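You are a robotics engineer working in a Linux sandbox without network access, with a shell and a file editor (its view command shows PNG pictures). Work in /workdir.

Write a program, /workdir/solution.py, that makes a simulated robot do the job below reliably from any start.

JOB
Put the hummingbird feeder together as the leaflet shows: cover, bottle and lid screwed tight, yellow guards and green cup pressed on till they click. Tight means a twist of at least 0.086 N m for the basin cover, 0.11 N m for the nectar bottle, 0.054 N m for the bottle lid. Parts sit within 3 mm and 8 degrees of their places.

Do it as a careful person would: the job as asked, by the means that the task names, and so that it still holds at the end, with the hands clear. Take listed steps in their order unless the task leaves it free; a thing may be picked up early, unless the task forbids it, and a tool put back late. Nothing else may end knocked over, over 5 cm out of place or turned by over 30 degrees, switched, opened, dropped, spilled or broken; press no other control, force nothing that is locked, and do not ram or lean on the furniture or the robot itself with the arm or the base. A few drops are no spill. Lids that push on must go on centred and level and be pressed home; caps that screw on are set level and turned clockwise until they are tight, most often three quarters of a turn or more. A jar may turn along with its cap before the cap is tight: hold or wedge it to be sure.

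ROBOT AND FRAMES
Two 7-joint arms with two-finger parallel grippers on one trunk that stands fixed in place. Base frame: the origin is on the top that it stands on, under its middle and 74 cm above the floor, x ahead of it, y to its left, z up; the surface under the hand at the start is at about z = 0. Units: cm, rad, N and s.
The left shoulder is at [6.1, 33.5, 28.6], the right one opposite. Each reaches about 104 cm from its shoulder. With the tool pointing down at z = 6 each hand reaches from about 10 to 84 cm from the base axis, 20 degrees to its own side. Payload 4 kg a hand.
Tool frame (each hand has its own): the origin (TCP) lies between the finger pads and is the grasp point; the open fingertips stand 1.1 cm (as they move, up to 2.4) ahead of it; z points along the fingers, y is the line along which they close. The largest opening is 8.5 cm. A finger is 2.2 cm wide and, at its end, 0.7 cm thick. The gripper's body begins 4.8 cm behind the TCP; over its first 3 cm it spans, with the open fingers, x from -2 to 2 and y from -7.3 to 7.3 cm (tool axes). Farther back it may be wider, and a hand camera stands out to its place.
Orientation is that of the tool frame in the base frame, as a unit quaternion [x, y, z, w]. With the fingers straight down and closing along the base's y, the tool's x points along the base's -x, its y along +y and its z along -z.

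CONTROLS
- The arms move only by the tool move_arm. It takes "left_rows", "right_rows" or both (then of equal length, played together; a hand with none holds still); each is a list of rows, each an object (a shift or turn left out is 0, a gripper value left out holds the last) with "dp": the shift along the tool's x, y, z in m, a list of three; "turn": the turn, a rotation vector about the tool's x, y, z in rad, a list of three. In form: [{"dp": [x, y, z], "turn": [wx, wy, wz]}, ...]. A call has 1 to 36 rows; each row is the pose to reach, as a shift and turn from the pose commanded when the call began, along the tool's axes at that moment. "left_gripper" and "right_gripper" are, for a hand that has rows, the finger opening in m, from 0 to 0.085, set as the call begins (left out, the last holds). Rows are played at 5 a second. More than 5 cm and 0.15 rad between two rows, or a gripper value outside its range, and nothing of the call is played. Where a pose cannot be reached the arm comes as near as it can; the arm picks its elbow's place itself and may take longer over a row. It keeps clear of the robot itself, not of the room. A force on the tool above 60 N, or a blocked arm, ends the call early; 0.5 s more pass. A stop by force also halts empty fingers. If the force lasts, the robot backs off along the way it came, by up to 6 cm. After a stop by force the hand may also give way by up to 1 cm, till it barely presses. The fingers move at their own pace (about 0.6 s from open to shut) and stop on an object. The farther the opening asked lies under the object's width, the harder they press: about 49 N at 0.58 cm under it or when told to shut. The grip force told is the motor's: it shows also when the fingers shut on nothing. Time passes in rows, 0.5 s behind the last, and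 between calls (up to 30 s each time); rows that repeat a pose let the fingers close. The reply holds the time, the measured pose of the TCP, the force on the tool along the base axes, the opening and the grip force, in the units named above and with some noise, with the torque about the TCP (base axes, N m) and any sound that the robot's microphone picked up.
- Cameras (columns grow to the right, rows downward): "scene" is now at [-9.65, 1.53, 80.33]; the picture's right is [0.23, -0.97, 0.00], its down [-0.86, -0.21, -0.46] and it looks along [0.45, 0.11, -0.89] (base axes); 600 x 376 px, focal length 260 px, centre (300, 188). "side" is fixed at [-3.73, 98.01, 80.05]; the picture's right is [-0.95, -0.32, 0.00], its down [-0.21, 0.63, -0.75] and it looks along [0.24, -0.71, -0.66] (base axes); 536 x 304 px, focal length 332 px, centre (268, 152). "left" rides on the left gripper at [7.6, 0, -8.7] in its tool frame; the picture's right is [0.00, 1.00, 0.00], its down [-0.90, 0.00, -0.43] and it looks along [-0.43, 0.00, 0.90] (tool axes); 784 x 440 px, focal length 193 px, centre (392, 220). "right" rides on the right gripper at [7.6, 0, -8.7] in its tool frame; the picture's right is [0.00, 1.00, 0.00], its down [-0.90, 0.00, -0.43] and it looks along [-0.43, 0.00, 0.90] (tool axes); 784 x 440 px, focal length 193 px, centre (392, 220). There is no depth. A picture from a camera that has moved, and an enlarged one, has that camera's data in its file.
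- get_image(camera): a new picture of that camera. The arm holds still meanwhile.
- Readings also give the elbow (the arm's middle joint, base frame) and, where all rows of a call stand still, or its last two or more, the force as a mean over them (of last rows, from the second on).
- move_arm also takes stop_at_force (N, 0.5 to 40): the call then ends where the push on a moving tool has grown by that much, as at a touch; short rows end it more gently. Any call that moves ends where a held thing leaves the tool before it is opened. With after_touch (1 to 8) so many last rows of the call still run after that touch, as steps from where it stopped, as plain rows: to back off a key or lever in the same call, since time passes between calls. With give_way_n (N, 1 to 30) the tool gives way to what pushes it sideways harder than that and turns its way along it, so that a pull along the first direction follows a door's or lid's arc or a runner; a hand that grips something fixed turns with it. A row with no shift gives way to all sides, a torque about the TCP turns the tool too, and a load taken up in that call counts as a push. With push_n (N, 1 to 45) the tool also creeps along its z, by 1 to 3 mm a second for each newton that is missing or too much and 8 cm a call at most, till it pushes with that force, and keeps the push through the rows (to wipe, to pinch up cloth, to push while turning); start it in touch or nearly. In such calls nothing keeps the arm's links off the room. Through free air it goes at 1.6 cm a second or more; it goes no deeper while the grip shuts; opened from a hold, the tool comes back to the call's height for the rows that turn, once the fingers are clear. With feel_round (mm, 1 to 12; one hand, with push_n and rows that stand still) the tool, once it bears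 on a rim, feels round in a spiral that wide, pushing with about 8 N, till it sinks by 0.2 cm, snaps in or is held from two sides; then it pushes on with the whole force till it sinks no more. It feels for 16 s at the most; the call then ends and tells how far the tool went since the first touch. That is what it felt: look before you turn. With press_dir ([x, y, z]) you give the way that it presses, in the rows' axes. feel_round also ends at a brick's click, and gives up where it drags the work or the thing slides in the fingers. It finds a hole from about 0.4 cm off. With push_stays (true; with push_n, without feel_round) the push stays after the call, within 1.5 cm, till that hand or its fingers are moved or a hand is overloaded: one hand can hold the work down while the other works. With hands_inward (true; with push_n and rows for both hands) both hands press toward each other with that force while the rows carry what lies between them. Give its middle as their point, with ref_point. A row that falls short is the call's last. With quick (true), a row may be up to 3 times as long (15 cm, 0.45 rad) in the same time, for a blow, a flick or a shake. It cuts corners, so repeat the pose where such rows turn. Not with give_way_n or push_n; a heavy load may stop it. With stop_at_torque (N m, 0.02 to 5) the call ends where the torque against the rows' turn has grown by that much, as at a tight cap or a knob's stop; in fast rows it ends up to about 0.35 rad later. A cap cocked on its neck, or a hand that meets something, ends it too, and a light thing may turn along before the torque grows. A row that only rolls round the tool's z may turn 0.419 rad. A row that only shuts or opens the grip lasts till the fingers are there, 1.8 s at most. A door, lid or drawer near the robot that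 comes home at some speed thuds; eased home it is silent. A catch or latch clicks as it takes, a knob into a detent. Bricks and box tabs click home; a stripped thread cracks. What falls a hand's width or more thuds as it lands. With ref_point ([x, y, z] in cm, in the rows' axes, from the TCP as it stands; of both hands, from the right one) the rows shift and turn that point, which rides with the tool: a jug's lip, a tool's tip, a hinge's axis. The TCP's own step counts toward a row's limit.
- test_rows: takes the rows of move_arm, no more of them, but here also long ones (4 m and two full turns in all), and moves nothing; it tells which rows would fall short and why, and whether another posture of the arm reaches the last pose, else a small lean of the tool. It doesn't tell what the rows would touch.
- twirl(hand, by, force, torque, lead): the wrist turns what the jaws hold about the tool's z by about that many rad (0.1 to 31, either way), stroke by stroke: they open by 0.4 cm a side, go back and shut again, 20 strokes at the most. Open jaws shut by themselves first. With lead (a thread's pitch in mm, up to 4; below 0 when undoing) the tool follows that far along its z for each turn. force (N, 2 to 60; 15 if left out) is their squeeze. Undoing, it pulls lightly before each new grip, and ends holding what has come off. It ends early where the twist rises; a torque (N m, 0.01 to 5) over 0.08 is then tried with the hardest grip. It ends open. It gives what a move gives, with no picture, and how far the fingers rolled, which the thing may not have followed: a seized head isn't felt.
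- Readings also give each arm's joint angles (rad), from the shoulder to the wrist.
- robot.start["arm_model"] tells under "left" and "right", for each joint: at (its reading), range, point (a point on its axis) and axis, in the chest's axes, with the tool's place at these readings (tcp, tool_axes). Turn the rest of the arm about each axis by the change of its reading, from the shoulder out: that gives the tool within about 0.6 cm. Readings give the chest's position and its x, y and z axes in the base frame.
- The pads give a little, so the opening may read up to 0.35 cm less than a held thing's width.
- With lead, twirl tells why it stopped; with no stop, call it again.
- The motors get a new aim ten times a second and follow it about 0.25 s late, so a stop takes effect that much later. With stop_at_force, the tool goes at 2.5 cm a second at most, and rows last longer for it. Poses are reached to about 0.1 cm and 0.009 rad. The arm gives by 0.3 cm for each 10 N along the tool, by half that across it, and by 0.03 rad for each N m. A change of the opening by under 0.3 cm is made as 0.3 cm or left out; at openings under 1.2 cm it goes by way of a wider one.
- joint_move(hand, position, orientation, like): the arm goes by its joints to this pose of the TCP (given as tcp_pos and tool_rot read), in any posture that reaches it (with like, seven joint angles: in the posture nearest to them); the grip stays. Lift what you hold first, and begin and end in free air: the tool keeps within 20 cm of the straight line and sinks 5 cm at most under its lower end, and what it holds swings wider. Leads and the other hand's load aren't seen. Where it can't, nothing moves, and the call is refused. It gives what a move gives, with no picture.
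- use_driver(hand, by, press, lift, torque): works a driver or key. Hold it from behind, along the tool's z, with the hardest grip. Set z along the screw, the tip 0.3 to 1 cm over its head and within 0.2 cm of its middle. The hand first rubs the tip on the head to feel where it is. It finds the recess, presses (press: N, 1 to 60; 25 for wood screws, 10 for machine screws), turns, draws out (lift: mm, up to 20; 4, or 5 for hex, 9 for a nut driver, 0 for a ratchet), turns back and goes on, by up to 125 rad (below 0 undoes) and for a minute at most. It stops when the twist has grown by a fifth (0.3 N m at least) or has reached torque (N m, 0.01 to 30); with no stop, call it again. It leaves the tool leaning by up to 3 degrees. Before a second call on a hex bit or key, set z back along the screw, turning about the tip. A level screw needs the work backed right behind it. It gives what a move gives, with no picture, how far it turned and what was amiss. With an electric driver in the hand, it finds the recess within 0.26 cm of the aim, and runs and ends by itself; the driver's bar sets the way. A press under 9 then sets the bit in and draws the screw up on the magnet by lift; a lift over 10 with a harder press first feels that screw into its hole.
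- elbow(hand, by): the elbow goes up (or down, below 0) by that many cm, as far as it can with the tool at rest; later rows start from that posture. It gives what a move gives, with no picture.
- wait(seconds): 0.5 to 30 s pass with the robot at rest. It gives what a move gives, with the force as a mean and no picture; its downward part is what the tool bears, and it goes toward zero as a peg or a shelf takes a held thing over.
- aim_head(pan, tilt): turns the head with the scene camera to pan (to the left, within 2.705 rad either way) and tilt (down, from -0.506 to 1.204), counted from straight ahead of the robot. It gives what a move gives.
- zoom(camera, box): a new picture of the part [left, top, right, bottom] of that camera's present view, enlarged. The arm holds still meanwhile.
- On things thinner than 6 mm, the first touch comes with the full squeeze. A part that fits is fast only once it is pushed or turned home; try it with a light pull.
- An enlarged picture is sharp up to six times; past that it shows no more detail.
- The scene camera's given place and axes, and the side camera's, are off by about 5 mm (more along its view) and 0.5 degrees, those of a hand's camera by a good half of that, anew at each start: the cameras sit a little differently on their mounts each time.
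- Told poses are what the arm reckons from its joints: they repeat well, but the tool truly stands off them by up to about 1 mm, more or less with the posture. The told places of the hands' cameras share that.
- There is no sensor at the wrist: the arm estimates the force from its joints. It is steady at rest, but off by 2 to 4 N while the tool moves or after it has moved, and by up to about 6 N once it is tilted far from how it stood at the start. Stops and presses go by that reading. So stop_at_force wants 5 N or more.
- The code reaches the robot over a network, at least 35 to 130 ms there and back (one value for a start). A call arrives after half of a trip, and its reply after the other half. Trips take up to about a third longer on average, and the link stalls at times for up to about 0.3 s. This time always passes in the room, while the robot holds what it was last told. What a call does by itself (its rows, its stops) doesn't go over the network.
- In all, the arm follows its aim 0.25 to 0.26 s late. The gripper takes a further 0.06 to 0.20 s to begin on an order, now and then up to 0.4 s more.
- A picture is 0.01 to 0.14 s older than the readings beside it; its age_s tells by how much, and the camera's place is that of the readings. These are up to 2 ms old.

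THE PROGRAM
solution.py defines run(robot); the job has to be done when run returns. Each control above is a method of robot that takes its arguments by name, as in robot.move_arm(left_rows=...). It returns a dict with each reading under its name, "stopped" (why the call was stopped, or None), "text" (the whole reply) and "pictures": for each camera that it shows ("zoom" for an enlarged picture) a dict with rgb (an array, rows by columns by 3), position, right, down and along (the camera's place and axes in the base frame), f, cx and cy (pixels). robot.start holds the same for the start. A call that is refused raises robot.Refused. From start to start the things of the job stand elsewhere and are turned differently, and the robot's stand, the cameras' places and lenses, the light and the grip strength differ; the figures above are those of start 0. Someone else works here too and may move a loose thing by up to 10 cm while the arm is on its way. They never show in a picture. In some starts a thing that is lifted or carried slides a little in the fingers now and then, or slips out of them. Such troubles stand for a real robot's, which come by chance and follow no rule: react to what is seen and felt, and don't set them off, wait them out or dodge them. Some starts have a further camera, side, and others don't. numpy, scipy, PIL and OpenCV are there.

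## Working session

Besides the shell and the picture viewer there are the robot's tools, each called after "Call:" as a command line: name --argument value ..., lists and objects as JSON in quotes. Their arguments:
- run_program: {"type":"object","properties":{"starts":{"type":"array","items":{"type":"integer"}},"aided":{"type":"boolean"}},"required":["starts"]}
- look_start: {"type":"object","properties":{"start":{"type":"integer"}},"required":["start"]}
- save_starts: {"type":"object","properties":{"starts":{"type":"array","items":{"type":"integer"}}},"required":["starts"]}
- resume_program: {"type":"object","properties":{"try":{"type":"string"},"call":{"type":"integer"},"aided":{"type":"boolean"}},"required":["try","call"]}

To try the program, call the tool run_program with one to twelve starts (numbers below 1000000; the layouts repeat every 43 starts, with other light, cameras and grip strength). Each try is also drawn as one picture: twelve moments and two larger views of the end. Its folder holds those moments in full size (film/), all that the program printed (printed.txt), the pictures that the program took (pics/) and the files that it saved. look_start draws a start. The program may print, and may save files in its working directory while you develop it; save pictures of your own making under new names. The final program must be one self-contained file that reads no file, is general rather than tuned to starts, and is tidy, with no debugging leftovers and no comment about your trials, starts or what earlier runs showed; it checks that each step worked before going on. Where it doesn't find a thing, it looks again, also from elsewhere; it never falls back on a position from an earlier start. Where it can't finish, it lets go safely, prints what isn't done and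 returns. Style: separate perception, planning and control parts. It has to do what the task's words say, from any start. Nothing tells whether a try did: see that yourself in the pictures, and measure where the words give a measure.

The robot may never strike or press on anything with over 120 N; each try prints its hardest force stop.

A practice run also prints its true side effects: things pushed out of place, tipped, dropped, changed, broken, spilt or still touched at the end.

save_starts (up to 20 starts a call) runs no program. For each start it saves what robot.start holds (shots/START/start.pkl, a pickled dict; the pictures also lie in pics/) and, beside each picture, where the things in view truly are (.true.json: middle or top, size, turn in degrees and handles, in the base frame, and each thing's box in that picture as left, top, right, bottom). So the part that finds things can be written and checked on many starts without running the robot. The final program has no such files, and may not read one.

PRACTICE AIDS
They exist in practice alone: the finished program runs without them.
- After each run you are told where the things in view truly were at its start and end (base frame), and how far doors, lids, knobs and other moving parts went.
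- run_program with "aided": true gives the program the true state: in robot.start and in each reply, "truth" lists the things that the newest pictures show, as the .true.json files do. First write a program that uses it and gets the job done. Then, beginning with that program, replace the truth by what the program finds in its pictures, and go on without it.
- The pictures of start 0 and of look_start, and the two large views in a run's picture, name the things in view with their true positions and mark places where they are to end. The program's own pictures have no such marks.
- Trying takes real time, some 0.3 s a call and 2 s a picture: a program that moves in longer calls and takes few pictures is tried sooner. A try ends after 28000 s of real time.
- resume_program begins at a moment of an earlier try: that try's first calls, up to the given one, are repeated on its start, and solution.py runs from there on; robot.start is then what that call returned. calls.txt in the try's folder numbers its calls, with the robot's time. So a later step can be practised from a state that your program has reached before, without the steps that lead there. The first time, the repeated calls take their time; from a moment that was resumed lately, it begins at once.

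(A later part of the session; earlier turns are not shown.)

Call:
run_program --starts '[224,225,226,227,228,229,230,231,232,233,234,235]'

```text
start 224: the program ran to its end; ended at 833 s after 461 calls; force stops 0; side effects: none; picture: runs/077_start224/film.png
truly, at the start (base frame, cm): feeder basin middle [36.2, 9.5, 1.7], turned 97.0 degrees; perch ring middle [26.3, 39.3, 0.5], turned -113.0 degrees; port flower middle [20.1, 10.8, 0.4], turned 55.0 degrees; port flower middle [49.1, 3.9, 0.4], turned 120.0 degrees; port flower middle [4.0, -17.6, 0.4], turned 56.0 degrees; port flower middle [15.6, 2.7, 0.4], turned -15.0 degrees; seal ring middle [45.5, -5.1, 1.5], turned -72.0 degrees; basin cover middle [33.3, 61.2, 1.5], turned 88.0 degrees; bee guard middle [22.8, 15.7, 0.7], turned 112.0 degrees; bee guard middle [31.8, 20.3, 0.7], turned -141.0 degrees; bee guard middle [38.1, -16.1, 0.7], turned -166.0 degrees; bee guard middle [31.4, -7.8, 0.7], turned -67.0 degrees; nectar bottle middle [23.4, -37.8, 2.6], turned 163.0 degrees; bottle lid middle [25.2, -2.8, 1.2], turned 96.0 degrees; ant moat middle [31.2, -18.5, 2.4], turned -177.0 degrees; drying block middle [45.5, -5.1, 0.7], turned -72.0 degrees
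truly, at the end (base frame, cm): feeder basin middle [37.2, 9.4, 1.7], turned -21.0 degrees; perch ring middle [37.1, 9.4, 2.1], turned 79.0 degrees; port flower middle [32.9, 9.4, 4.2], turned -164.0 degrees; port flower middle [37.2, 5.0, 4.2], turned 44.0 degrees; port flower middle [41.6, 9.3, 4.2], turned -103.0 degrees; port flower middle [37.3, 13.8, 4.2], turned -29.0 degrees; seal ring middle [37.3, 9.4, 4.0], turned -136.0 degrees; basin cover middle [37.2, 9.4, 4.0], turned -91.0 degrees; bee guard middle [37.3, 13.8, 5.3], turned -140.0 degrees; bee guard middle [32.8, 9.5, 5.3], turned 115.0 degrees; bee guard middle [37.1, 5.0, 5.3], turned -85.0 degrees; nectar bottle middle [37.2, 9.4, 10.4], turned 15.0 degrees; bottle lid middle [37.2, 9.4, 17.0], turned 165.0 degrees; ant moat middle [37.2, 9.4, 20.5], turned -14.0 degrees

start 225: the program ran to its end; ended at 1121 s after 627 calls; force stops 0; side effects: none; picture: runs/077_start225/film.png
truly, at the start (base frame, cm): feeder basin middle [52.5, 0.7, 1.7], turned -94.0 degrees; perch ring middle [72.2, -2.4, 0.5], turned 115.0 degrees; port flower middle [35.7, 9.0, 0.4], turned -106.0 degrees; port flower middle [19.3, 13.4, 0.4], turned -70.0 degrees; port flower middle [30.0, -4.3, 0.4], turned 82.0 degrees; port flower middle [6.0, -8.6, 0.4], turned 75.0 degrees; seal ring middle [41.0, 0.3, 1.5], turned 167.0 degrees; basin cover middle [94.4, 7.7, 1.5], turned -120.0 degrees; bee guard middle [48.6, 15.4, 0.7], turned -93.0 degrees; bee guard middle [54.2, -10.3, 0.7], turned 71.0 degrees; bee guard middle [19.6, 0.0, 0.7], turned -9.0 degrees; nectar bottle middle [19.2, -7.8, 2.6], turned -142.0 degrees; bottle lid middle [45.0, -25.9, 1.2], turned -72.0 degrees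; ant moat middle [20.4, -30.2, 2.4], turned -176.0 degrees; drying block middle [41.0, 0.3, 0.7], turned 167.0 degrees; leaflet middle [75.7, -27.9, 13.3], turned -177.0 degrees
truly, at the end (base frame, cm): feeder basin middle [56.0, 3.1, 1.7], turned 159.0 degrees; perch ring middle [56.0, 3.1, 2.1], turned -2.0 degrees; port flower middle [59.2, 0.2, 4.2], turned -162.0 degrees; port flower middle [53.1, -0.1, 4.2], turned -132.0 degrees; port flower middle [58.9, 6.4, 4.2], turned 92.0 degrees; port flower middle [52.8, 6.0, 4.2], turned 60.0 degrees; seal ring middle [56.0, 3.1, 4.0], turned 93.0 degrees; basin cover middle [56.0, 3.1, 4.0], turned -132.0 degrees; bee guard middle [52.7, 6.1, 5.3], turned -93.0 degrees; bee guard middle [58.9, 6.4, 5.3], turned 1.0 degrees; bee guard middle [59.2, 0.1, 5.3], turned -115.0 degrees; nectar bottle middle [56.0, 3.1, 10.4], turned -140.0 degrees; bottle lid middle [56.0, 3.1, 17.0], turned 47.0 degrees; ant moat middle [56.0, 3.1, 20.5], turned 115.0 degrees

start 226: the program ran to its end; ended at 930 s after 515 calls; force stops 0; side effects: none; picture: runs/077_start226/film.png
truly, at the start (base frame, cm): feeder basin middle [54.0, 7.8, 1.7], turned 69.0 degrees; perch ring middle [75.5, 7.5, 0.5], turned 84.0 degrees; port flower middle [24.0, -9.4, 0.4], turned -118.0 degrees; port flower middle [26.6, -15.6, 0.4], turned -69.0 degrees; port flower middle [37.4, -4.2, 0.4], turned -127.0 degrees; port flower middle [30.6, -5.6, 0.4], turned -55.0 degrees; seal ring middle [37.3, -16.1, 1.5], turned -179.0 degrees; basin cover middle [96.7, -7.2, 1.5], turned 118.0 degrees; bee guard middle [18.3, 17.0, 0.7], turned 140.0 degrees; bee guard middle [8.7, -7.0, 0.7], turned 56.0 degrees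; bee guard middle [61.2, -11.6, 0.7], turned -92.0 degrees; bee guard middle [18.6, -23.9, 0.7], turned 106.0 degrees; nectar bottle middle [32.7, 6.9, 2.6], turned 84.0 degrees; bottle lid middle [37.0, -26.0, 1.2], turned 120.0 degrees; ant moat middle [17.1, 1.7, 2.4], turned -93.0 degrees; leaflet middle [76.9, -32.3, 13.3], turned 179.0 degrees
truly, at the end (base frame, cm): feeder basin middle [55.2, 6.7, 1.7], turned -64.0 degrees; perch ring middle [55.1, 6.8, 2.1], turned -84.0 degrees; port flower middle [59.2, 5.0, 4.2], turned 115.0 degrees; port flower middle [53.5, 2.6, 4.2], turned 169.0 degrees; port flower middle [56.8, 10.7, 4.2], turned -173.0 degrees; port flower middle [51.2, 8.4, 4.2], turned -39.0 degrees; seal ring middle [55.2, 6.7, 4.0], turned 110.0 degrees; basin cover middle [55.2, 6.7, 4.0], turned 67.0 degrees; bee guard middle [56.9, 10.8, 5.3], turned 11.0 degrees; bee guard middle [51.1, 8.4, 5.3], turned 106.0 degrees; bee guard middle [59.2, 5.0, 5.3], turned -92.0 degrees; nectar bottle middle [55.2, 6.7, 10.4], turned -163.0 degrees; bottle lid middle [55.2, 6.7, 17.0], turned 173.0 degrees; ant moat middle [55.2, 6.7, 20.5], turned -136.0 degrees

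start 227: the program ran to its end; ended at 1009 s after 567 calls; force stops 0; side effects: none; picture: runs/077_start227/film.png
truly, at the start (base frame, cm): feeder basin middle [14.7, 22.0, 1.7], turned -115.0 degrees; perch ring middle [47.0, 27.7, 0.5], turned 23.0 degrees; port flower middle [6.9, 4.6, 0.4], turned 101.0 degrees; port flower middle [35.1, 4.6, 0.4], turned 106.0 degrees; port flower middle [31.8, -10.3, 0.4], turned -22.0 degrees; port flower middle [16.0, -17.0, 0.4], turned -60.0 degrees; seal ring middle [24.9, 12.2, 1.5], turned -107.0 degrees; basin cover middle [64.8, 45.0, 1.5], turned 15.0 degrees; bee guard middle [33.1, 36.1, 0.7], turned 24.0 degrees; bee guard middle [21.3, -17.8, 0.7], turned -144.0 degrees; bee guard middle [20.7, -6.0, 0.7], turned -9.0 degrees; bee guard middle [2.7, 7.0, 0.7], turned -143.0 degrees; nectar bottle middle [8.9, -5.5, 2.6], turned 36.0 degrees; bottle lid middle [38.1, -18.7, 1.2], turned -26.0 degrees; ant moat middle [-1.1, -16.1, 2.4], turned 148.0 degrees; drying block middle [24.9, 12.2, 0.7], turned -107.0 degrees
truly, at the end (base frame, cm): feeder basin middle [26.5, 26.7, 1.7], turned 129.0 degrees; perch ring middle [26.5, 26.8, 2.1], turned -40.0 degrees; port flower middle [30.8, 26.6, 4.2], turned -44.0 degrees; port flower middle [26.6, 31.1, 4.2], turned 28.0 degrees; port flower middle [22.1, 26.9, 4.2], turned -19.0 degrees; port flower middle [26.3, 22.4, 4.2], turned 11.0 degrees; seal ring middle [26.4, 26.7, 4.0], turned 132.0 degrees; basin cover middle [26.5, 26.7, 4.0], turned -92.0 degrees; bee guard middle [26.6, 31.1, 5.3], turned 68.0 degrees; bee guard middle [30.9, 26.6, 5.3], turned 38.0 degrees; bee guard middle [26.3, 22.4, 5.3], turned 61.0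 degrees; nectar bottle middle [26.5, 26.7, 10.4], turned 145.0 degrees; bottle lid middle [26.5, 26.8, 17.0], turned 71.0 degrees; ant moat middle [26.5, 26.8, 20.5], turned 24.0 degrees

start 228: the program ran to its end; ended at 992 s after 568 calls; force stops 0; side effects: none; picture: runs/077_start228/film.png
truly, at the start (base frame, cm): feeder basin middle [25.3, 25.9, 1.7], turned 16.0 degrees; perch ring middle [29.6, 48.4, 0.5], turned 98.0 degrees; port flower middle [15.2, 5.9, 0.4], turned 148.0 degrees; port flower middle [27.8, -2.7, 0.4], turned -87.0 degrees; port flower middle [7.7, 11.2, 0.4], turned -126.0 degrees; port flower middle [18.2, -12.7, 0.4], turned -147.0 degrees; seal ring middle [34.8, 3.4, 1.5], turned -122.0 degrees; basin cover middle [37.7, 70.8, 1.5], turned -25.0 degrees; bee guard middle [40.9, 10.0, 0.7], turned -115.0 degrees; bee guard middle [31.7, 12.4, 0.7], turned 92.0 degrees; bee guard middle [37.4, -14.5, 0.7], turned 131.0 degrees; bee guard middle [44.1, -22.6, 0.7], turned 67.0 degrees; nectar bottle middle [51.7, 4.5, 2.6], turned -151.0 degrees; bottle lid middle [38.8, 26.5, 1.2], turned 94.0 degrees; ant moat middle [56.5, -3.1, 2.4], turned -179.0 degrees; leaflet middle [58.6, 35.1, 13.3], turned -87.0 degrees
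truly, at the end (base frame, cm): feeder basin middle [31.0, -25.7, 1.7], turned 144.0 degrees; perch ring middle [31.0, -25.8, 2.1], turned -65.0 degrees; port flower middle [28.9, -29.6, 4.2], turned 78.0 degrees; port flower middle [34.8, -27.8, 4.2], turned 168.0 degrees; port flower middle [27.2, -23.6, 4.2], turned 90.0 degrees; port flower middle [33.2, -21.9, 4.2], turned -180.0 degrees; seal ring middle [31.1, -25.7, 4.0], turned -165.0 degrees; basin cover middle [31.0, -25.7, 4.0], turned 151.0 degrees; bee guard middle [28.9, -29.5, 5.3], turned 97.0 degrees; bee guard middle [34.9, -27.8, 5.3], turned -130.0 degrees; bee guard middle [27.2, -23.6, 5.3], turned 40.0 degrees; bee guard middle [33.1, -21.8, 5.3], turned -66.0 degrees; nectar bottle middle [31.0, -25.7, 10.4], turned -148.0 degrees; bottle lid middle [31.0, -25.7, 17.0], turned 178.0 degrees; ant moat middle [31.0, -25.7, 20.5], turned -165.0 degrees

start 229: the program ran to its end; ended at 816 s after 471 calls; force stops 0; side effects: none; picture: runs/077_start229/film.png
truly, at the start (base frame, cm): feeder basin middle [31.0, 29.8, 1.7], turned 21.0 degrees; perch ring middle [57.6, 37.3, 0.5], turned 121.0 degrees; port flower middle [34.1, -5.2, 0.4], turned -7.0 degrees; port flower middle [39.6, 2.7, 0.4], turned 107.0 degrees; port flower middle [13.4, -9.9, 0.4], turned 114.0 degrees; port flower middle [39.2, 18.7, 0.4], turned -75.0 degrees; seal ring middle [27.4, 10.4, 1.5], turned -165.0 degrees; basin cover middle [71.3, 54.7, 1.5], turned 170.0 degrees; bee guard middle [27.3, -19.8, 0.7], turned 10.0 degrees; bee guard middle [29.4, -9.4, 0.7], turned 61.0 degrees; bee guard middle [12.4, 9.3, 0.7], turned 52.0 degrees; nectar bottle middle [4.4, -18.3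, 2.6], turned -94.0 degrees; bottle lid middle [21.9, 18.9, 1.2], turned -171.0 degrees; ant moat middle [14.8, 0.7, 2.4], turned 124.0 degrees; drying block middle [27.4, 10.4, 0.7], turned -165.0 degrees; leaflet middle [75.0, 15.6, 13.3], turned -131.0 degrees
truly, at the end (base frame, cm): feeder basin middle [46.4, -8.6, 1.7], turned -73.0 degrees; perch ring middle [46.4, -8.6, 2.1], turned 42.0 degrees; port flower middle [42.9, -6.1, 4.2], turned -52.0 degrees; port flower middle [49.0, -5.0, 4.2], turned 55.0 degrees; port flower middle [43.9, -12.2, 4.2], turned 158.0 degrees; port flower middle [50.0, -11.2, 4.2], turned -51.0 degrees; seal ring middle [46.4, -8.6, 4.0], turned 99.0 degrees; basin cover middle [46.4, -8.6, 4.0], turned 54.0 degrees; bee guard middle [50.0, -11.2, 5.3], turned -9.0 degrees; bee guard middle [42.9, -6.1, 5.3], turned -58.0 degrees; bee guard middle [43.9, -12.2, 5.3], turned 161.0 degrees; nectar bottle middle [46.4, -8.6, 10.4], turned 179.0 degrees; bottle lid middle [46.4, -8.6, 17.0], turned 168.0 degrees; ant moat middle [46.4, -8.6, 20.5], turned 74.0 degrees

start 230: the program ran to its end; ended at 932 s after 521 calls; force stops 0; side effects: none; picture: runs/077_start230/film.png
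truly, at the start (base frame, cm): feeder basin middle [19.2, 18.8, 1.7], turned -51.0 degrees; perch ring middle [38.5, 30.8, 0.5], turned -91.0 degrees; port flower middle [43.6, 1.4, 0.4], turned -170.0 degrees; port flower middle [58.1, 4.4, 0.4], turned -14.0 degrees; port flower middle [26.6, 5.1, 0.4], turned -68.0 degrees; port flower middle [18.9, -6.0, 0.4], turned -153.0 degrees; seal ring middle [38.9, -9.3, 1.5], turned -68.0 degrees; basin cover middle [36.3, 57.0, 1.5], turned 166.0 degrees; bee guard middle [21.1, -20.3, 0.7], turned -124.0 degrees; bee guard middle [49.5, 6.3, 0.7], turned -159.0 degrees; bee guard middle [31.1, 13.9, 0.7], turned -93.0 degrees; bee guard middle [8.0, -20.4, 0.7], turned -112.0 degrees; nectar bottle middle [19.6, -40.7, 2.6], turned -33.0 degrees; bottle lid middle [26.7, -2.3, 1.2], turned 179.0 degrees; ant moat middle [33.1, -32.7, 2.4], turned -157.0 degrees; drying block middle [38.9, -9.3, 0.7], turned -68.0 degrees
truly, at the end (base frame, cm): feeder basin middle [19.3, 19.9, 1.7], turned 177.0 degrees; perch ring middle [19.3, 19.9, 2.1], turned 166.0 degrees; port flower middle [22.6, 17.1, 4.2], turned -117.0 degrees; port flower middle [22.1, 23.3, 4.2], turned -70.0 degrees; port flower middle [15.9, 22.7, 4.2], turned -142.0 degrees; port flower middle [16.4, 16.6, 4.2], turned -147.0 degrees; seal ring middle [19.3, 19.9, 4.0], turned -87.0 degrees; basin cover middle [19.3, 19.9, 4.0], turned -131.0 degrees; bee guard middle [22.1, 23.3, 5.3], turned 86.0 degrees; bee guard middle [15.9, 22.8, 5.3], turned -122.0 degrees; bee guard middle [22.6, 17.1, 5.3], turned 159.0 degrees; nectar bottle middle [19.3, 19.9, 10.4], turned -60.0 degrees; bottle lid middle [19.3, 19.9, 17.0], turned -129.0 degrees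; ant moat middle [19.3, 19.9, 20.5], turned -136.0 degrees

start 231: the program ran to its end; ended at 854 s after 479 calls; force stops 0; side effects: none; picture: runs/077_start231/film.png
truly, at the start (base frame, cm): feeder basin middle [27.0, 20.9, 1.7], turned 92.0 degrees; perch ring middle [39.4, 52.8, 0.5], turned -63.0 degrees; port flower middle [8.1, 5.6, 0.4], turned 38.0 degrees; port flower middle [41.3, 9.0, 0.4], turned -88.0 degrees; port flower middle [37.1, -10.8, 0.4], turned 153.0 degrees; port flower middle [27.8, 34.2, 0.4], turned 165.0 degrees; seal ring middle [33.5, 5.8, 1.5], turned -97.0 degrees; basin cover middle [30.1, 74.6, 1.5], turned 22.0 degrees; bee guard middle [18.1, 37.7, 0.7], turned 155.0 degrees; bee guard middle [24.4, -0.7, 0.7], turned 163.0 degrees; bee guard middle [19.9, 32.2, 0.7], turned -136.0 degrees; bee guard middle [35.9, 12.9, 0.7], turned 78.0 degrees; nectar bottle middle [19.0, -14.0, 2.6], turned -6.0 degrees; bottle lid middle [44.2, 25.8, 1.2], turned -48.0 degrees; ant moat middle [22.4, -23.4, 2.4], turned -159.0 degrees; leaflet middle [63.1, 46.8, 13.3], turned -90.0 degrees
truly, at the end (base frame, cm): feeder basin middle [54.8, 6.2, 1.7], turned -20.0 degrees; perch ring middle [54.8, 6.1, 2.1], turned 174.0 degrees; port flower middle [52.7, 2.3, 4.2], turned 103.0 degrees; port flower middle [51.0, 8.3, 4.2], turned -176.0 degrees; port flower middle [57.0, 10.0, 4.2], turned 18.0 degrees; port flower middle [58.6, 4.0, 4.2], turned -72.0 degrees; seal ring middle [54.9, 6.2, 4.0], turned 107.0 degrees; basin cover middle [54.8, 6.2, 4.0], turned -120.0 degrees; bee guard middle [52.7, 2.3, 5.3], turned -121.0 degrees; bee guard middle [58.7, 4.0, 5.3], turned -14.0 degrees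; bee guard middle [51.0, 8.3, 5.3], turned -26.0 degrees; nectar bottle middle [54.8, 6.2, 10.4], turned -142.0 degrees; bottle lid middle [54.8, 6.2, 17.0], turned 65.0 degrees; ant moat middle [54.8, 6.2, 20.5], turned 141.0 degrees

start 232: the program ran to its end; ended at 876 s after 495 calls; force stops 0; side effects: none; picture: runs/077_start232/film.png
truly, at the start (base frame, cm): feeder basin middle [44.9, 2.5, 1.7], turned 83.0 degrees; perch ring middle [65.4, -0.8, 0.5], turned 81.0 degrees; port flower middle [20.6, 19.3, 0.4], turned 157.0 degrees; port flower middle [7.1, -7.3, 0.4], turned 9.0 degrees; port flower middle [40.4, -23.7, 0.4], turned 152.0 degrees; port flower middle [32.5, 13.7, 0.4], turned -136.0 degrees; seal ring middle [41.2, -11.8, 1.5], turned -153.0 degrees; basin cover middle [95.8, 6.4, 1.5], turned -23.0 degrees; bee guard middle [11.8, -5.3, 0.7], turned 11.0 degrees; bee guard middle [32.7, -17.5, 0.7], turned -82.0 degrees; bee guard middle [48.3, -9.1, 0.7], turned 45.0 degrees; nectar bottle middle [12.4, -18.9, 2.6], turned -53.0 degrees; bottle lid middle [15.7, 2.5, 1.2], turned -171.0 degrees; ant moat middle [25.0, -9.8, 2.4], turned 100.0 degrees; drying block middle [41.2, -11.8, 0.7], turned -153.0 degrees
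truly, at the end (base frame, cm): feeder basin middle [45.0, 2.0, 1.7], turned -23.0 degrees; perch ring middle [45.1, 2.0, 2.1], turned 15.0 degrees; port flower middle [44.1, 6.2, 4.2], turned -120.0 degrees; port flower middle [49.3, 2.9, 4.2], turned -90.0 degrees; port flower middle [45.9, -2.3, 4.2], turned 145.0 degrees; port flower middle [40.8, 1.1, 4.2], turned 133.0 degrees; seal ring middle [45.0, 2.0, 4.0], turned 147.0 degrees; basin cover middle [45.0, 2.0, 4.0], turned -168.0 degrees; bee guard middle [40.7, 1.1, 5.3], turned 81.0 degrees; bee guard middle [45.9, -2.3, 5.3], turned 144.0 degrees; nectar bottle middle [45.0, 2.0, 10.4], turned 172.0 degrees; bottle lid middle [45.0, 2.0, 17.0], turned -73.0 degrees; ant moat middle [45.0, 2.0, 20.5], turned 45.0 degrees

start 233: the program ran to its end; ended at 799 s after 465 calls; force stops 0; side effects: none; picture: runs/077_start233/film.png
truly, at the start (base frame, cm): feeder basin middle [30.5, 20.8, 1.7], turned -164.0 degrees; perch ring middle [29.5, 44.6, 0.5], turned -13.0 degrees; port flower middle [39.9, -4.1, 0.4], turned 99.0 degrees; port flower middle [44.0, 28.2, 0.4], turned -111.0 degrees; port flower middle [21.5, -11.0, 0.4], turned 37.0 degrees; port flower middle [13.0, 19.2, 0.4], turned 74.0 degrees; seal ring middle [47.4, 15.7, 1.5], turned -119.0 degrees; basin cover middle [27.5, 65.9, 1.5], turned 160.0 degrees; bee guard middle [41.7, 7.3, 0.7], turned -28.0 degrees; bee guard middle [19.9, 25.4, 0.7], turned -57.0 degrees; bee guard middle [42.7, 3.3, 0.7], turned -174.0 degrees; bee guard middle [12.8, 13.9, 0.7], turned -145.0 degrees; nectar bottle middle [37.4, -15.5, 2.6], turned -155.0 degrees; bottle lid middle [55.3, -15.2, 1.2], turned 42.0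 degrees; ant moat middle [14.1, -20.7, 2.4], turned -99.0 degrees; leaflet middle [57.4, 50.8, 13.3], turned -91.0 degrees
truly, at the end (base frame, cm): feeder basin middle [30.1, 13.7, 1.7], turned 103.0 degrees; perch ring middle [30.0, 13.7, 2.1], turned -106.0 degrees; port flower middle [29.3, 9.3, 4.2], turned 38.0 degrees; port flower middle [34.4, 12.9, 4.2], turned -148.0 degrees; port flower middle [25.8, 14.5, 4.2], turned 151.0 degrees; port flower middle [30.9, 18.0, 4.2], turned -1.0 degrees; seal ring middle [30.1, 13.7, 4.0], turned -149.0 degrees; basin cover middle [30.1, 13.7, 4.0], turned -11.0 degrees; bee guard middle [29.3, 9.4, 5.3], turned -73.0 degrees; bee guard middle [30.9, 18.0, 5.3], turned -6.0 degrees; bee guard middle [34.4, 12.8, 5.3], turned -141.0 degrees; bee guard middle [25.8, 14.5, 5.3], turned 102.0 degrees; nectar bottle middle [30.1, 13.7, 10.4], turned 91.0 degrees; bottle lid middle [30.1, 13.7, 17.0], turned 65.0 degrees; ant moat middle [30.1, 13.7, 20.5], turned 75.0 degrees

start 234: the program ran to its end; ended at 846 s after 487 calls; force stops 0; side effects: none; picture: runs/077_start234/film.png
truly, at the start (base frame, cm): feeder basin middle [51.3, -2.8, 1.7], turned -178.0 degrees; perch ring middle [72.5, 6.9, 0.5], turned -148.0 degrees; port flower middle [44.6, 18.8, 0.4], turned -13.0 degrees; port flower middle [53.4, -14.2, 0.4], turned -141.0 degrees; port flower middle [10.7, 6.9, 0.4], turned -64.0 degrees; port flower middle [23.5, -12.0, 0.4], turned 39.0 degrees; seal ring middle [38.7, -19.2, 1.5], turned 171.0 degrees; basin cover middle [101.0, 7.5, 1.5], turned 95.0 degrees; bee guard middle [18.2, -18.4, 0.7], turned 39.0 degrees; bee guard middle [52.9, 13.2, 0.7],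 turned 76.0 degrees; bee guard middle [38.9, 3.2, 0.7], turned 175.0 degrees; bee guard middle [48.9, 19.3, 0.7], turned 145.0 degrees; nectar bottle middle [27.2, 4.0, 2.6], turned 106.0 degrees; bottle lid middle [27.5, -20.1, 1.2], turned -164.0 degrees; ant moat middle [13.9, 18.7, 2.4], turned -166.0 degrees; drying block middle [38.7, -19.2, 0.7], turned 171.0 degrees
truly, at the end (base frame, cm): feeder basin middle [51.2, -3.1, 1.7], turned 87.0 degrees; perch ring middle [51.3, -3.2, 2.1], turned 73.0 degrees; port flower middle [51.6, 1.2, 4.2], turned -96.0 degrees; port flower middle [55.6, -3.5, 4.2], turned 132.0 degrees; port flower middle [46.9, -2.7, 4.2], turned -126.0 degrees; port flower middle [50.8, -7.5, 4.2], turned -77.0 degrees; seal ring middle [51.2, -3.1, 4.0], turned 130.0 degrees; basin cover middle [51.2, -3.1, 4.0], turned -5.0 degrees; bee guard middle [50.8, -7.5, 5.3], turned -129.0 degrees; bee guard middle [51.6, 1.3, 5.3], turned -48.0 degrees; bee guard middle [46.9, -2.7, 5.3], turned 80.0 degrees; nectar bottle middle [51.2, -3.1, 10.4], turned -106.0 degrees; bottle lid middle [51.2, -3.1, 17.0], turned -125.0 degrees; ant moat middle [51.2, -3.1, 20.5], turned -123.0 degrees

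start 235: the program ran to its end; ended at 901 s after 496 calls; force stops 0; side effects: none; picture: runs/077_start235/film.png
truly, at the start (base frame, cm): feeder basin middle [18.1, 13.7, 1.7], turned 9.0 degrees; perch ring middle [24.7, 34.9, 0.5], turned -112.0 degrees; port flower middle [12.4, -20.8, 0.4], turned 89.0 degrees; port flower middle [38.8, 0.2, 0.4], turned -45.0 degrees; port flower middle [43.7, -11.9, 0.4], turned -55.0 degrees; port flower middle [34.7, 12.0, 0.4], turned 131.0 degrees; seal ring middle [46.2, 2.1, 1.5], turned -117.0 degrees; basin cover middle [7.6, 57.6, 1.5], turned 81.0 degrees; bee guard middle [40.2, -35.3, 0.7], turned 30.0 degrees; bee guard middle [29.0, 9.5, 0.7], turned 161.0 degrees; bee guard middle [30.3, -4.4, 0.7], turned -98.0 degrees; bee guard middle [23.5, 1.7, 0.7], turned -126.0 degrees; nectar bottle middle [25.7, -17.3, 2.6], turned -169.0 degrees; bottle lid middle [26.4, -31.9, 1.2], turned 46.0 degrees; ant moat middle [16.4, -3.4, 2.4], turned -148.0 degrees; leaflet middle [55.2, 34.5, 13.3], turned -90.0 degrees
truly, at the end (base frame, cm): feeder basin middle [18.1, 15.0, 1.7], turned -78.0 degrees; perch ring middle [18.1, 14.9, 2.1], turned -177.0 degrees; port flower middle [19.9, 11.0, 4.2], turned 157.0 degrees; port flower middle [14.1, 13.2, 4.2], turned -53.0 degrees; port flower middle [22.1, 16.8, 4.2], turned 42.0 degrees; port flower middle [16.3, 18.9, 4.2], turned 72.0 degrees; seal ring middle [18.1, 14.9, 4.0], turned -114.0 degrees; basin cover middle [18.1, 15.0, 4.0], turned 114.0 degrees; bee guard middle [19.9, 10.9, 5.3], turned 109.0 degrees; bee guard middle [14.1, 13.2, 5.3], turned -119.0 degrees; bee guard middle [16.3, 19.0, 5.3], turned -152.0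 degrees; nectar bottle middle [18.1, 15.0, 10.4], turned 136.0 degrees; bottle lid middle [18.1, 15.0, 17.0], turned 144.0 degrees; ant moat middle [18.1, 15.0, 20.5], turned -63.0 degrees
```

```bash
cd /workdir && cmp solution.py dev/bak/solution_077.py && echo same; for d in runs/077_start*; do echo "$(basename $d) printed: $(wc -c < $d/printed.txt) bytes; pics $(ls $d/pics/*.png | wc -l)"; done; ls runs/077_start232; tail -4 runs/077_start232/calls.txt; grep -v -E '^[0-9]+ [0-9.]+ s \w+$' runs/077_start232/calls.txt | head -5; cat dev/last.py dev/sheet.py; ls runs/077_start232/film; ls runs/077_start232/pics | tail -24
```

```text
same
077_start224 printed: 0 bytes; pics 95
077_start225 printed: 0 bytes; pics 147
077_start226 printed: 0 bytes; pics 107
077_start227 printed: 0 bytes; pics 115
077_start228 printed: 0 bytes; pics 156
077_start229 printed: 0 bytes; pics 96
077_start230 printed: 0 bytes; pics 110
077_start231 printed: 0 bytes; pics 100
077_start232 printed: 0 bytes; pics 106
077_start233 printed: 0 bytes; pics 97
077_start234 printed: 0 bytes; pics 99
077_start235 printed: 0 bytes; pics 99
calls.txt
film
film.png
pics
printed.txt
solution.py
492 869.9 s move_arm
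493 871.5 s move_arm
494 871.5 s zoom
495 876.4 s joint_move
import sys, glob, os
from PIL import Image, ImageDraw
run, starts = sys.argv[1], sys.argv[2:]
cols = 4; W, H = 392, 220
sheet = Image.new('RGB', (cols * W, H * ((len(starts) + cols - 1) // cols)))
for i, s in enumerate(starts):
    f = sorted(glob.glob(f'runs/{run}_start{s}/pics/*.png'), key=lambda p: int(os.path.basename(p).split('_')[0]))[-1]
    im = Image.open(f).convert('RGB').resize((W, H)); ImageDraw.Draw(im).text((3, 3), s, fill='yellow')
    sheet.paste(im, (i % cols * W, i // cols * H))
sheet.save('view/m.png')
import sys, glob, os
from PIL import Image, ImageDraw
run, cols, scale, lo, hi = sys.argv[1], int(sys.argv[2]), float(sys.argv[3]), int(sys.argv[4]), int(sys.argv[5])
r, s = run.split('_')
fs = sorted(glob.glob(f'runs/{int(r):03d}_start{s}/pics/*.png'), key=lambda p: int(os.path.basename(p).split('_')[0]))
fs = [f for f in fs if lo <= int(os.path.basename(f).split('_')[0]) <= hi]
W, H = int(784 * scale), int(440 * scale)
sheet = Image.new('RGB', (cols * W, H * ((len(fs) + cols - 1) // cols)))
for i, f in enumerate(fs):
    im = Image.open(f).convert('RGB').resize((W, H)); ImageDraw.Draw(im).text((3, 3), os.path.basename(f)[:-4], fill='yellow')
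    sheet.paste(im, (i % cols * W, i // cols * H))
sheet.save('view/m.png')
00_0s.png
01_57s.png
02_97s.png
03_122s.png
04_161s.png
05_227s.png
06_285s.png
07_394s.png
08_488s.png
09_604s.png
10_826s.png
11_876s.png
467_zoom.json
467_zoom.png
476_zoom.json
476_zoom.png
489_zoom.json
489_zoom.png
492_zoom.json
492_zoom.png
495_zoom.json
495_zoom.png
498_zoom.json
498_zoom.png
505_zoom.json
505_zoom.png
511_zoom.json
511_zoom.png
514_zoom.json
514_zoom.png
523_zoom.json
523_zoom.png
529_zoom.json
529_zoom.png
542_zoom.json
542_zoom.png
```

View /workdir/runs/077_start232/film.png

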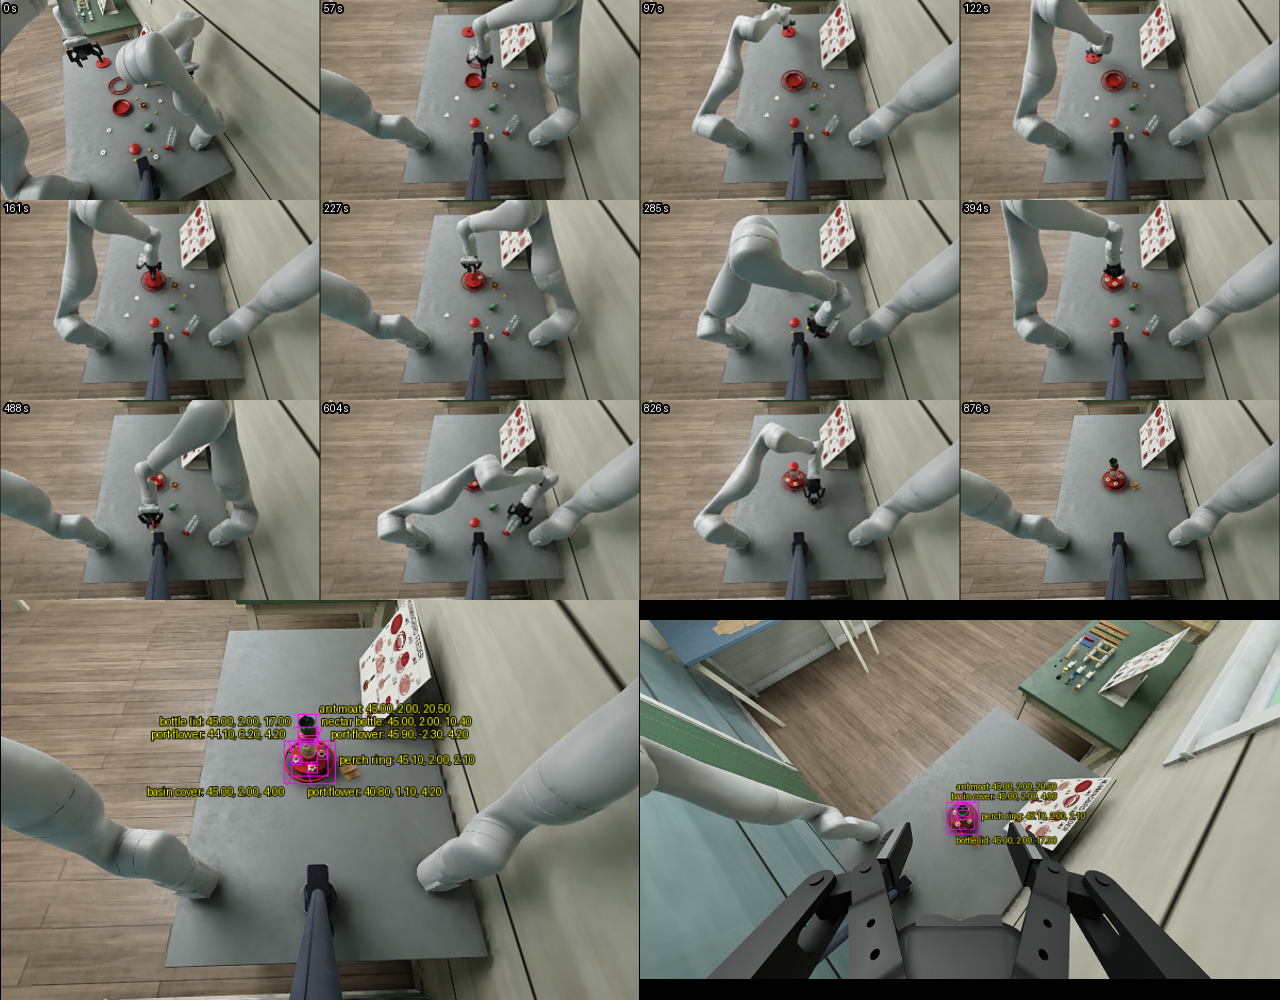

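```bash
cd /workdir && cmp solution.py dev/bak/solution_077.py && echo same && ls runs | grep '^077' && ls runs/077_start232 && ls runs/077_start232/pics | wc -l && cat dev/sheet.py && cat dev/last.py
```

```text
same
077_start224
077_start225
077_start226
077_start227
077_start228
077_start229
077_start230
077_start231
077_start232
077_start233
077_start234
077_start235
calls.txt
film
film.png
pics
printed.txt
solution.py
212
import sys, glob, os
from PIL import Image, ImageDraw
run, cols, scale, lo, hi = sys.argv[1], int(sys.argv[2]), float(sys.argv[3]), int(sys.argv[4]), int(sys.argv[5])
r, s = run.split('_')
fs = sorted(glob.glob(f'runs/{int(r):03d}_start{s}/pics/*.png'), key=lambda p: int(os.path.basename(p).split('_')[0]))
fs = [f for f in fs if lo <= int(os.path.basename(f).split('_')[0]) <= hi]
W, H = int(784 * scale), int(440 * scale)
sheet = Image.new('RGB', (cols * W, H * ((len(fs) + cols - 1) // cols)))
for i, f in enumerate(fs):
    im = Image.open(f).convert('RGB').resize((W, H)); ImageDraw.Draw(im).text((3, 3), os.path.basename(f)[:-4], fill='yellow')
    sheet.paste(im, (i % cols * W, i // cols * H))
sheet.save('view/m.png')
import sys, glob, os
from PIL import Image, ImageDraw
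run, starts = sys.argv[1], sys.argv[2:]
cols = 4; W, H = 392, 220
sheet = Image.new('RGB', (cols * W, H * ((len(starts) + cols - 1) // cols)))
for i, s in enumerate(starts):
    f = sorted(glob.glob(f'runs/{run}_start{s}/pics/*.png'), key=lambda p: int(os.path.basename(p).split('_')[0]))[-1]
    im = Image.open(f).convert('RGB').resize((W, H)); ImageDraw.Draw(im).text((3, 3), s, fill='yellow')
    sheet.paste(im, (i % cols * W, i // cols * H))
sheet.save('view/m.png')
```

```bash
cd /workdir && for s in 224 225 226 227 228 229 230 231 232 233 234 235; do echo "== $s: calls $(wc -l < runs/077_start$s/calls.txt) printed $(wc -c < runs/077_start$s/printed.txt)"; done; head -5 runs/077_start232/calls.txt; grep -n -i -E "click|thud|crack" runs/077_start232/calls.txt | head -30
```

```text
== 224: calls 460 printed 0
== 225: calls 622 printed 0
== 226: calls 515 printed 0
== 227: calls 566 printed 0
== 228: calls 568 printed 0
== 229: calls 471 printed 0
== 230: calls 520 printed 0
== 231: calls 479 printed 0
== 232: calls 495 printed 0
== 233: calls 463 printed 0
== 234: calls 486 printed 0
== 235: calls 494 printed 0
1 0.1 s zoom
2 0.2 s zoom
3 22.9 s joint_move
4 30.3 s joint_move
5 31.6 s aim_head
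```

```bash
cd /workdir && ls runs/077_start232/pics | grep png | tr '\n' ' '; echo; ls runs/077_start232/film
```

```text
000_left.png 000_right.png 000_scene.png 000_side.png 001_zoom.png 002_zoom.png 008_scene.png 009_left.png 010_right.png 011_side.png 012_zoom.png 013_zoom.png 014_zoom.png 015_zoom.png 016_zoom.png 017_zoom.png 018_zoom.png 019_zoom.png 020_zoom.png 021_zoom.png 022_zoom.png 023_zoom.png 024_zoom.png 025_zoom.png 026_zoom.png 027_zoom.png 030_zoom.png 033_zoom.png 044_zoom.png 052_zoom.png 058_zoom.png 069_zoom.png 075_zoom.png 077_zoom.png 087_zoom.png 102_zoom.png 106_zoom.png 109_zoom.png 114_zoom.png 123_zoom.png 132_zoom.png 134_zoom.png 142_zoom.png 153_zoom.png 155_zoom.png 165_zoom.png 173_zoom.png 177_zoom.png 185_zoom.png 190_zoom.png 192_zoom.png 201_zoom.png 215_zoom.png 219_zoom.png 228_zoom.png 234_zoom.png 245_zoom.png 247_zoom.png 255_zoom.png 265_zoom.png 276_zoom.png 278_zoom.png 287_zoom.png 295_zoom.png 307_zoom.png 312_zoom.png 315_zoom.png 317_zoom.png 319_zoom.png 321_zoom.png 323_zoom.png 331_zoom.png 336_zoom.png 338_zoom.png 340_zoom.png 343_zoom.png 345_zoom.png 347_zoom.png 355_zoom.png 362_zoom.png 374_zoom.png 378_zoom.png 387_zoom.png 395_zoom.png 398_zoom.png 406_zoom.png 412_zoom.png 416_zoom.png 425_zoom.png 453_zoom.png 456_zoom.png 457_zoom.png 460_zoom.png 463_zoom.png 467_zoom.png 476_zoom.png 489_zoom.png 492_zoom.png 495_zoom.png 498_zoom.png 505_zoom.png 511_zoom.png 514_zoom.png 523_zoom.png 529_zoom.png 542_zoom.png 
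00_0s.png
01_57s.png
02_97s.png
03_122s.png
04_161s.png
05_227s.png
06_285s.png
07_394s.png
08_488s.png
09_604s.png
10_826s.png
11_876s.png
```

```bash
cd /workdir && python3 dev/sheet.py 077_232 4 0.5 374 505 && cp view/m.png view/m232.png
```

```text
(no output)
```

View /workdir/view/m232.png

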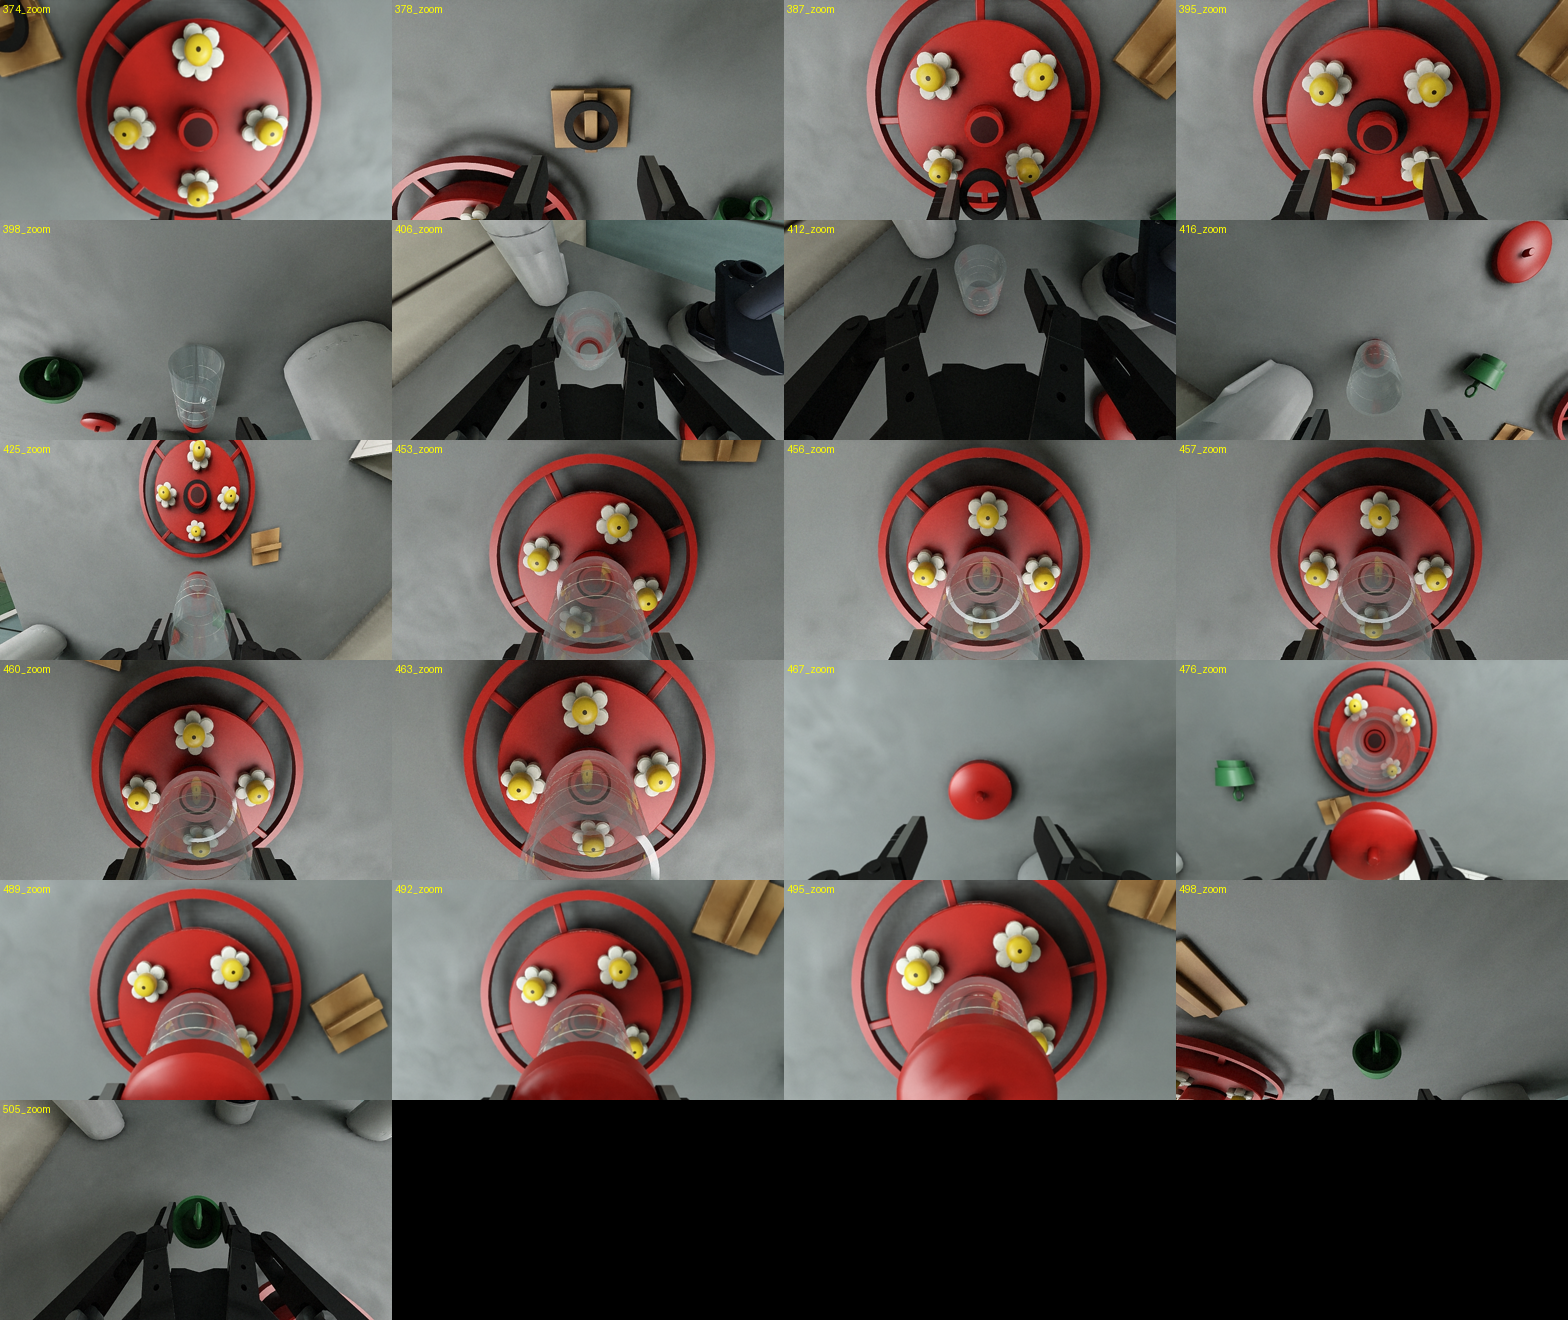

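```bash
cd /workdir && cat > dev/four.py <<'EOF'
import glob, os, cv2, numpy as np
from PIL import Image, ImageDraw
W, H = 392, 220
starts = range(224, 236)
sheet = Image.new('RGB', (4 * W, 3 * H))
for i, s in enumerate(starts):
    fs = sorted(glob.glob(f'runs/077_start{s}/pics/*.png'), key=lambda p: int(os.path.basename(p).split('_')[0]))
    pick = None
    for f in reversed(fs):
        rgb = np.array(Image.open(f).convert('RGB'))
        hsv = cv2.cvtColor(rgb, cv2.COLOR_RGB2HSV)
        m = ((hsv[..., 0] > 20) & (hsv[..., 0] < 34) & (hsv[..., 1] > 150) & (hsv[..., 2] > 90)).astype(np.uint8)
        m = cv2.morphologyEx(m, cv2.MORPH_OPEN, np.ones((5, 5), np.uint8))
        n, _, st, _ = cv2.connectedComponentsWithStats(m)
        if (st[1:, 4] > 500).sum() >= 4:
            pick = f
            break
    print(s, os.path.basename(pick) if pick else None, 'of', os.path.basename(fs[-1]))
    if pick:
        im = Image.open(pick).convert('RGB').resize((W, H))
        ImageDraw.Draw(im).text((3, 3), f'{s} {os.path.basename(pick)[:-4]}', fill='yellow')
        sheet.paste(im, (i % 4 * W, i // 4 * H))
sheet.save('view/four.png')
EOF
python3 dev/four.py && python3 dev/last.py 077 224 225 226 227 228 229 230 231 232 233 234 235 && cp view/m.png view/last.png
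```

```text
224 342_zoom.png of 506_zoom.png
225 476_zoom.png of 677_zoom.png
226 381_zoom.png of 561_zoom.png
227 463_zoom.png of 616_zoom.png
228 341_zoom.png of 616_zoom.png
229 351_zoom.png of 517_zoom.png
230 413_zoom.png of 568_zoom.png
231 372_zoom.png of 524_zoom.png
232 463_zoom.png of 542_zoom.png
233 364_zoom.png of 511_zoom.png
234 375_zoom.png of 534_zoom.png
235 365_zoom.png of 543_zoom.png
```

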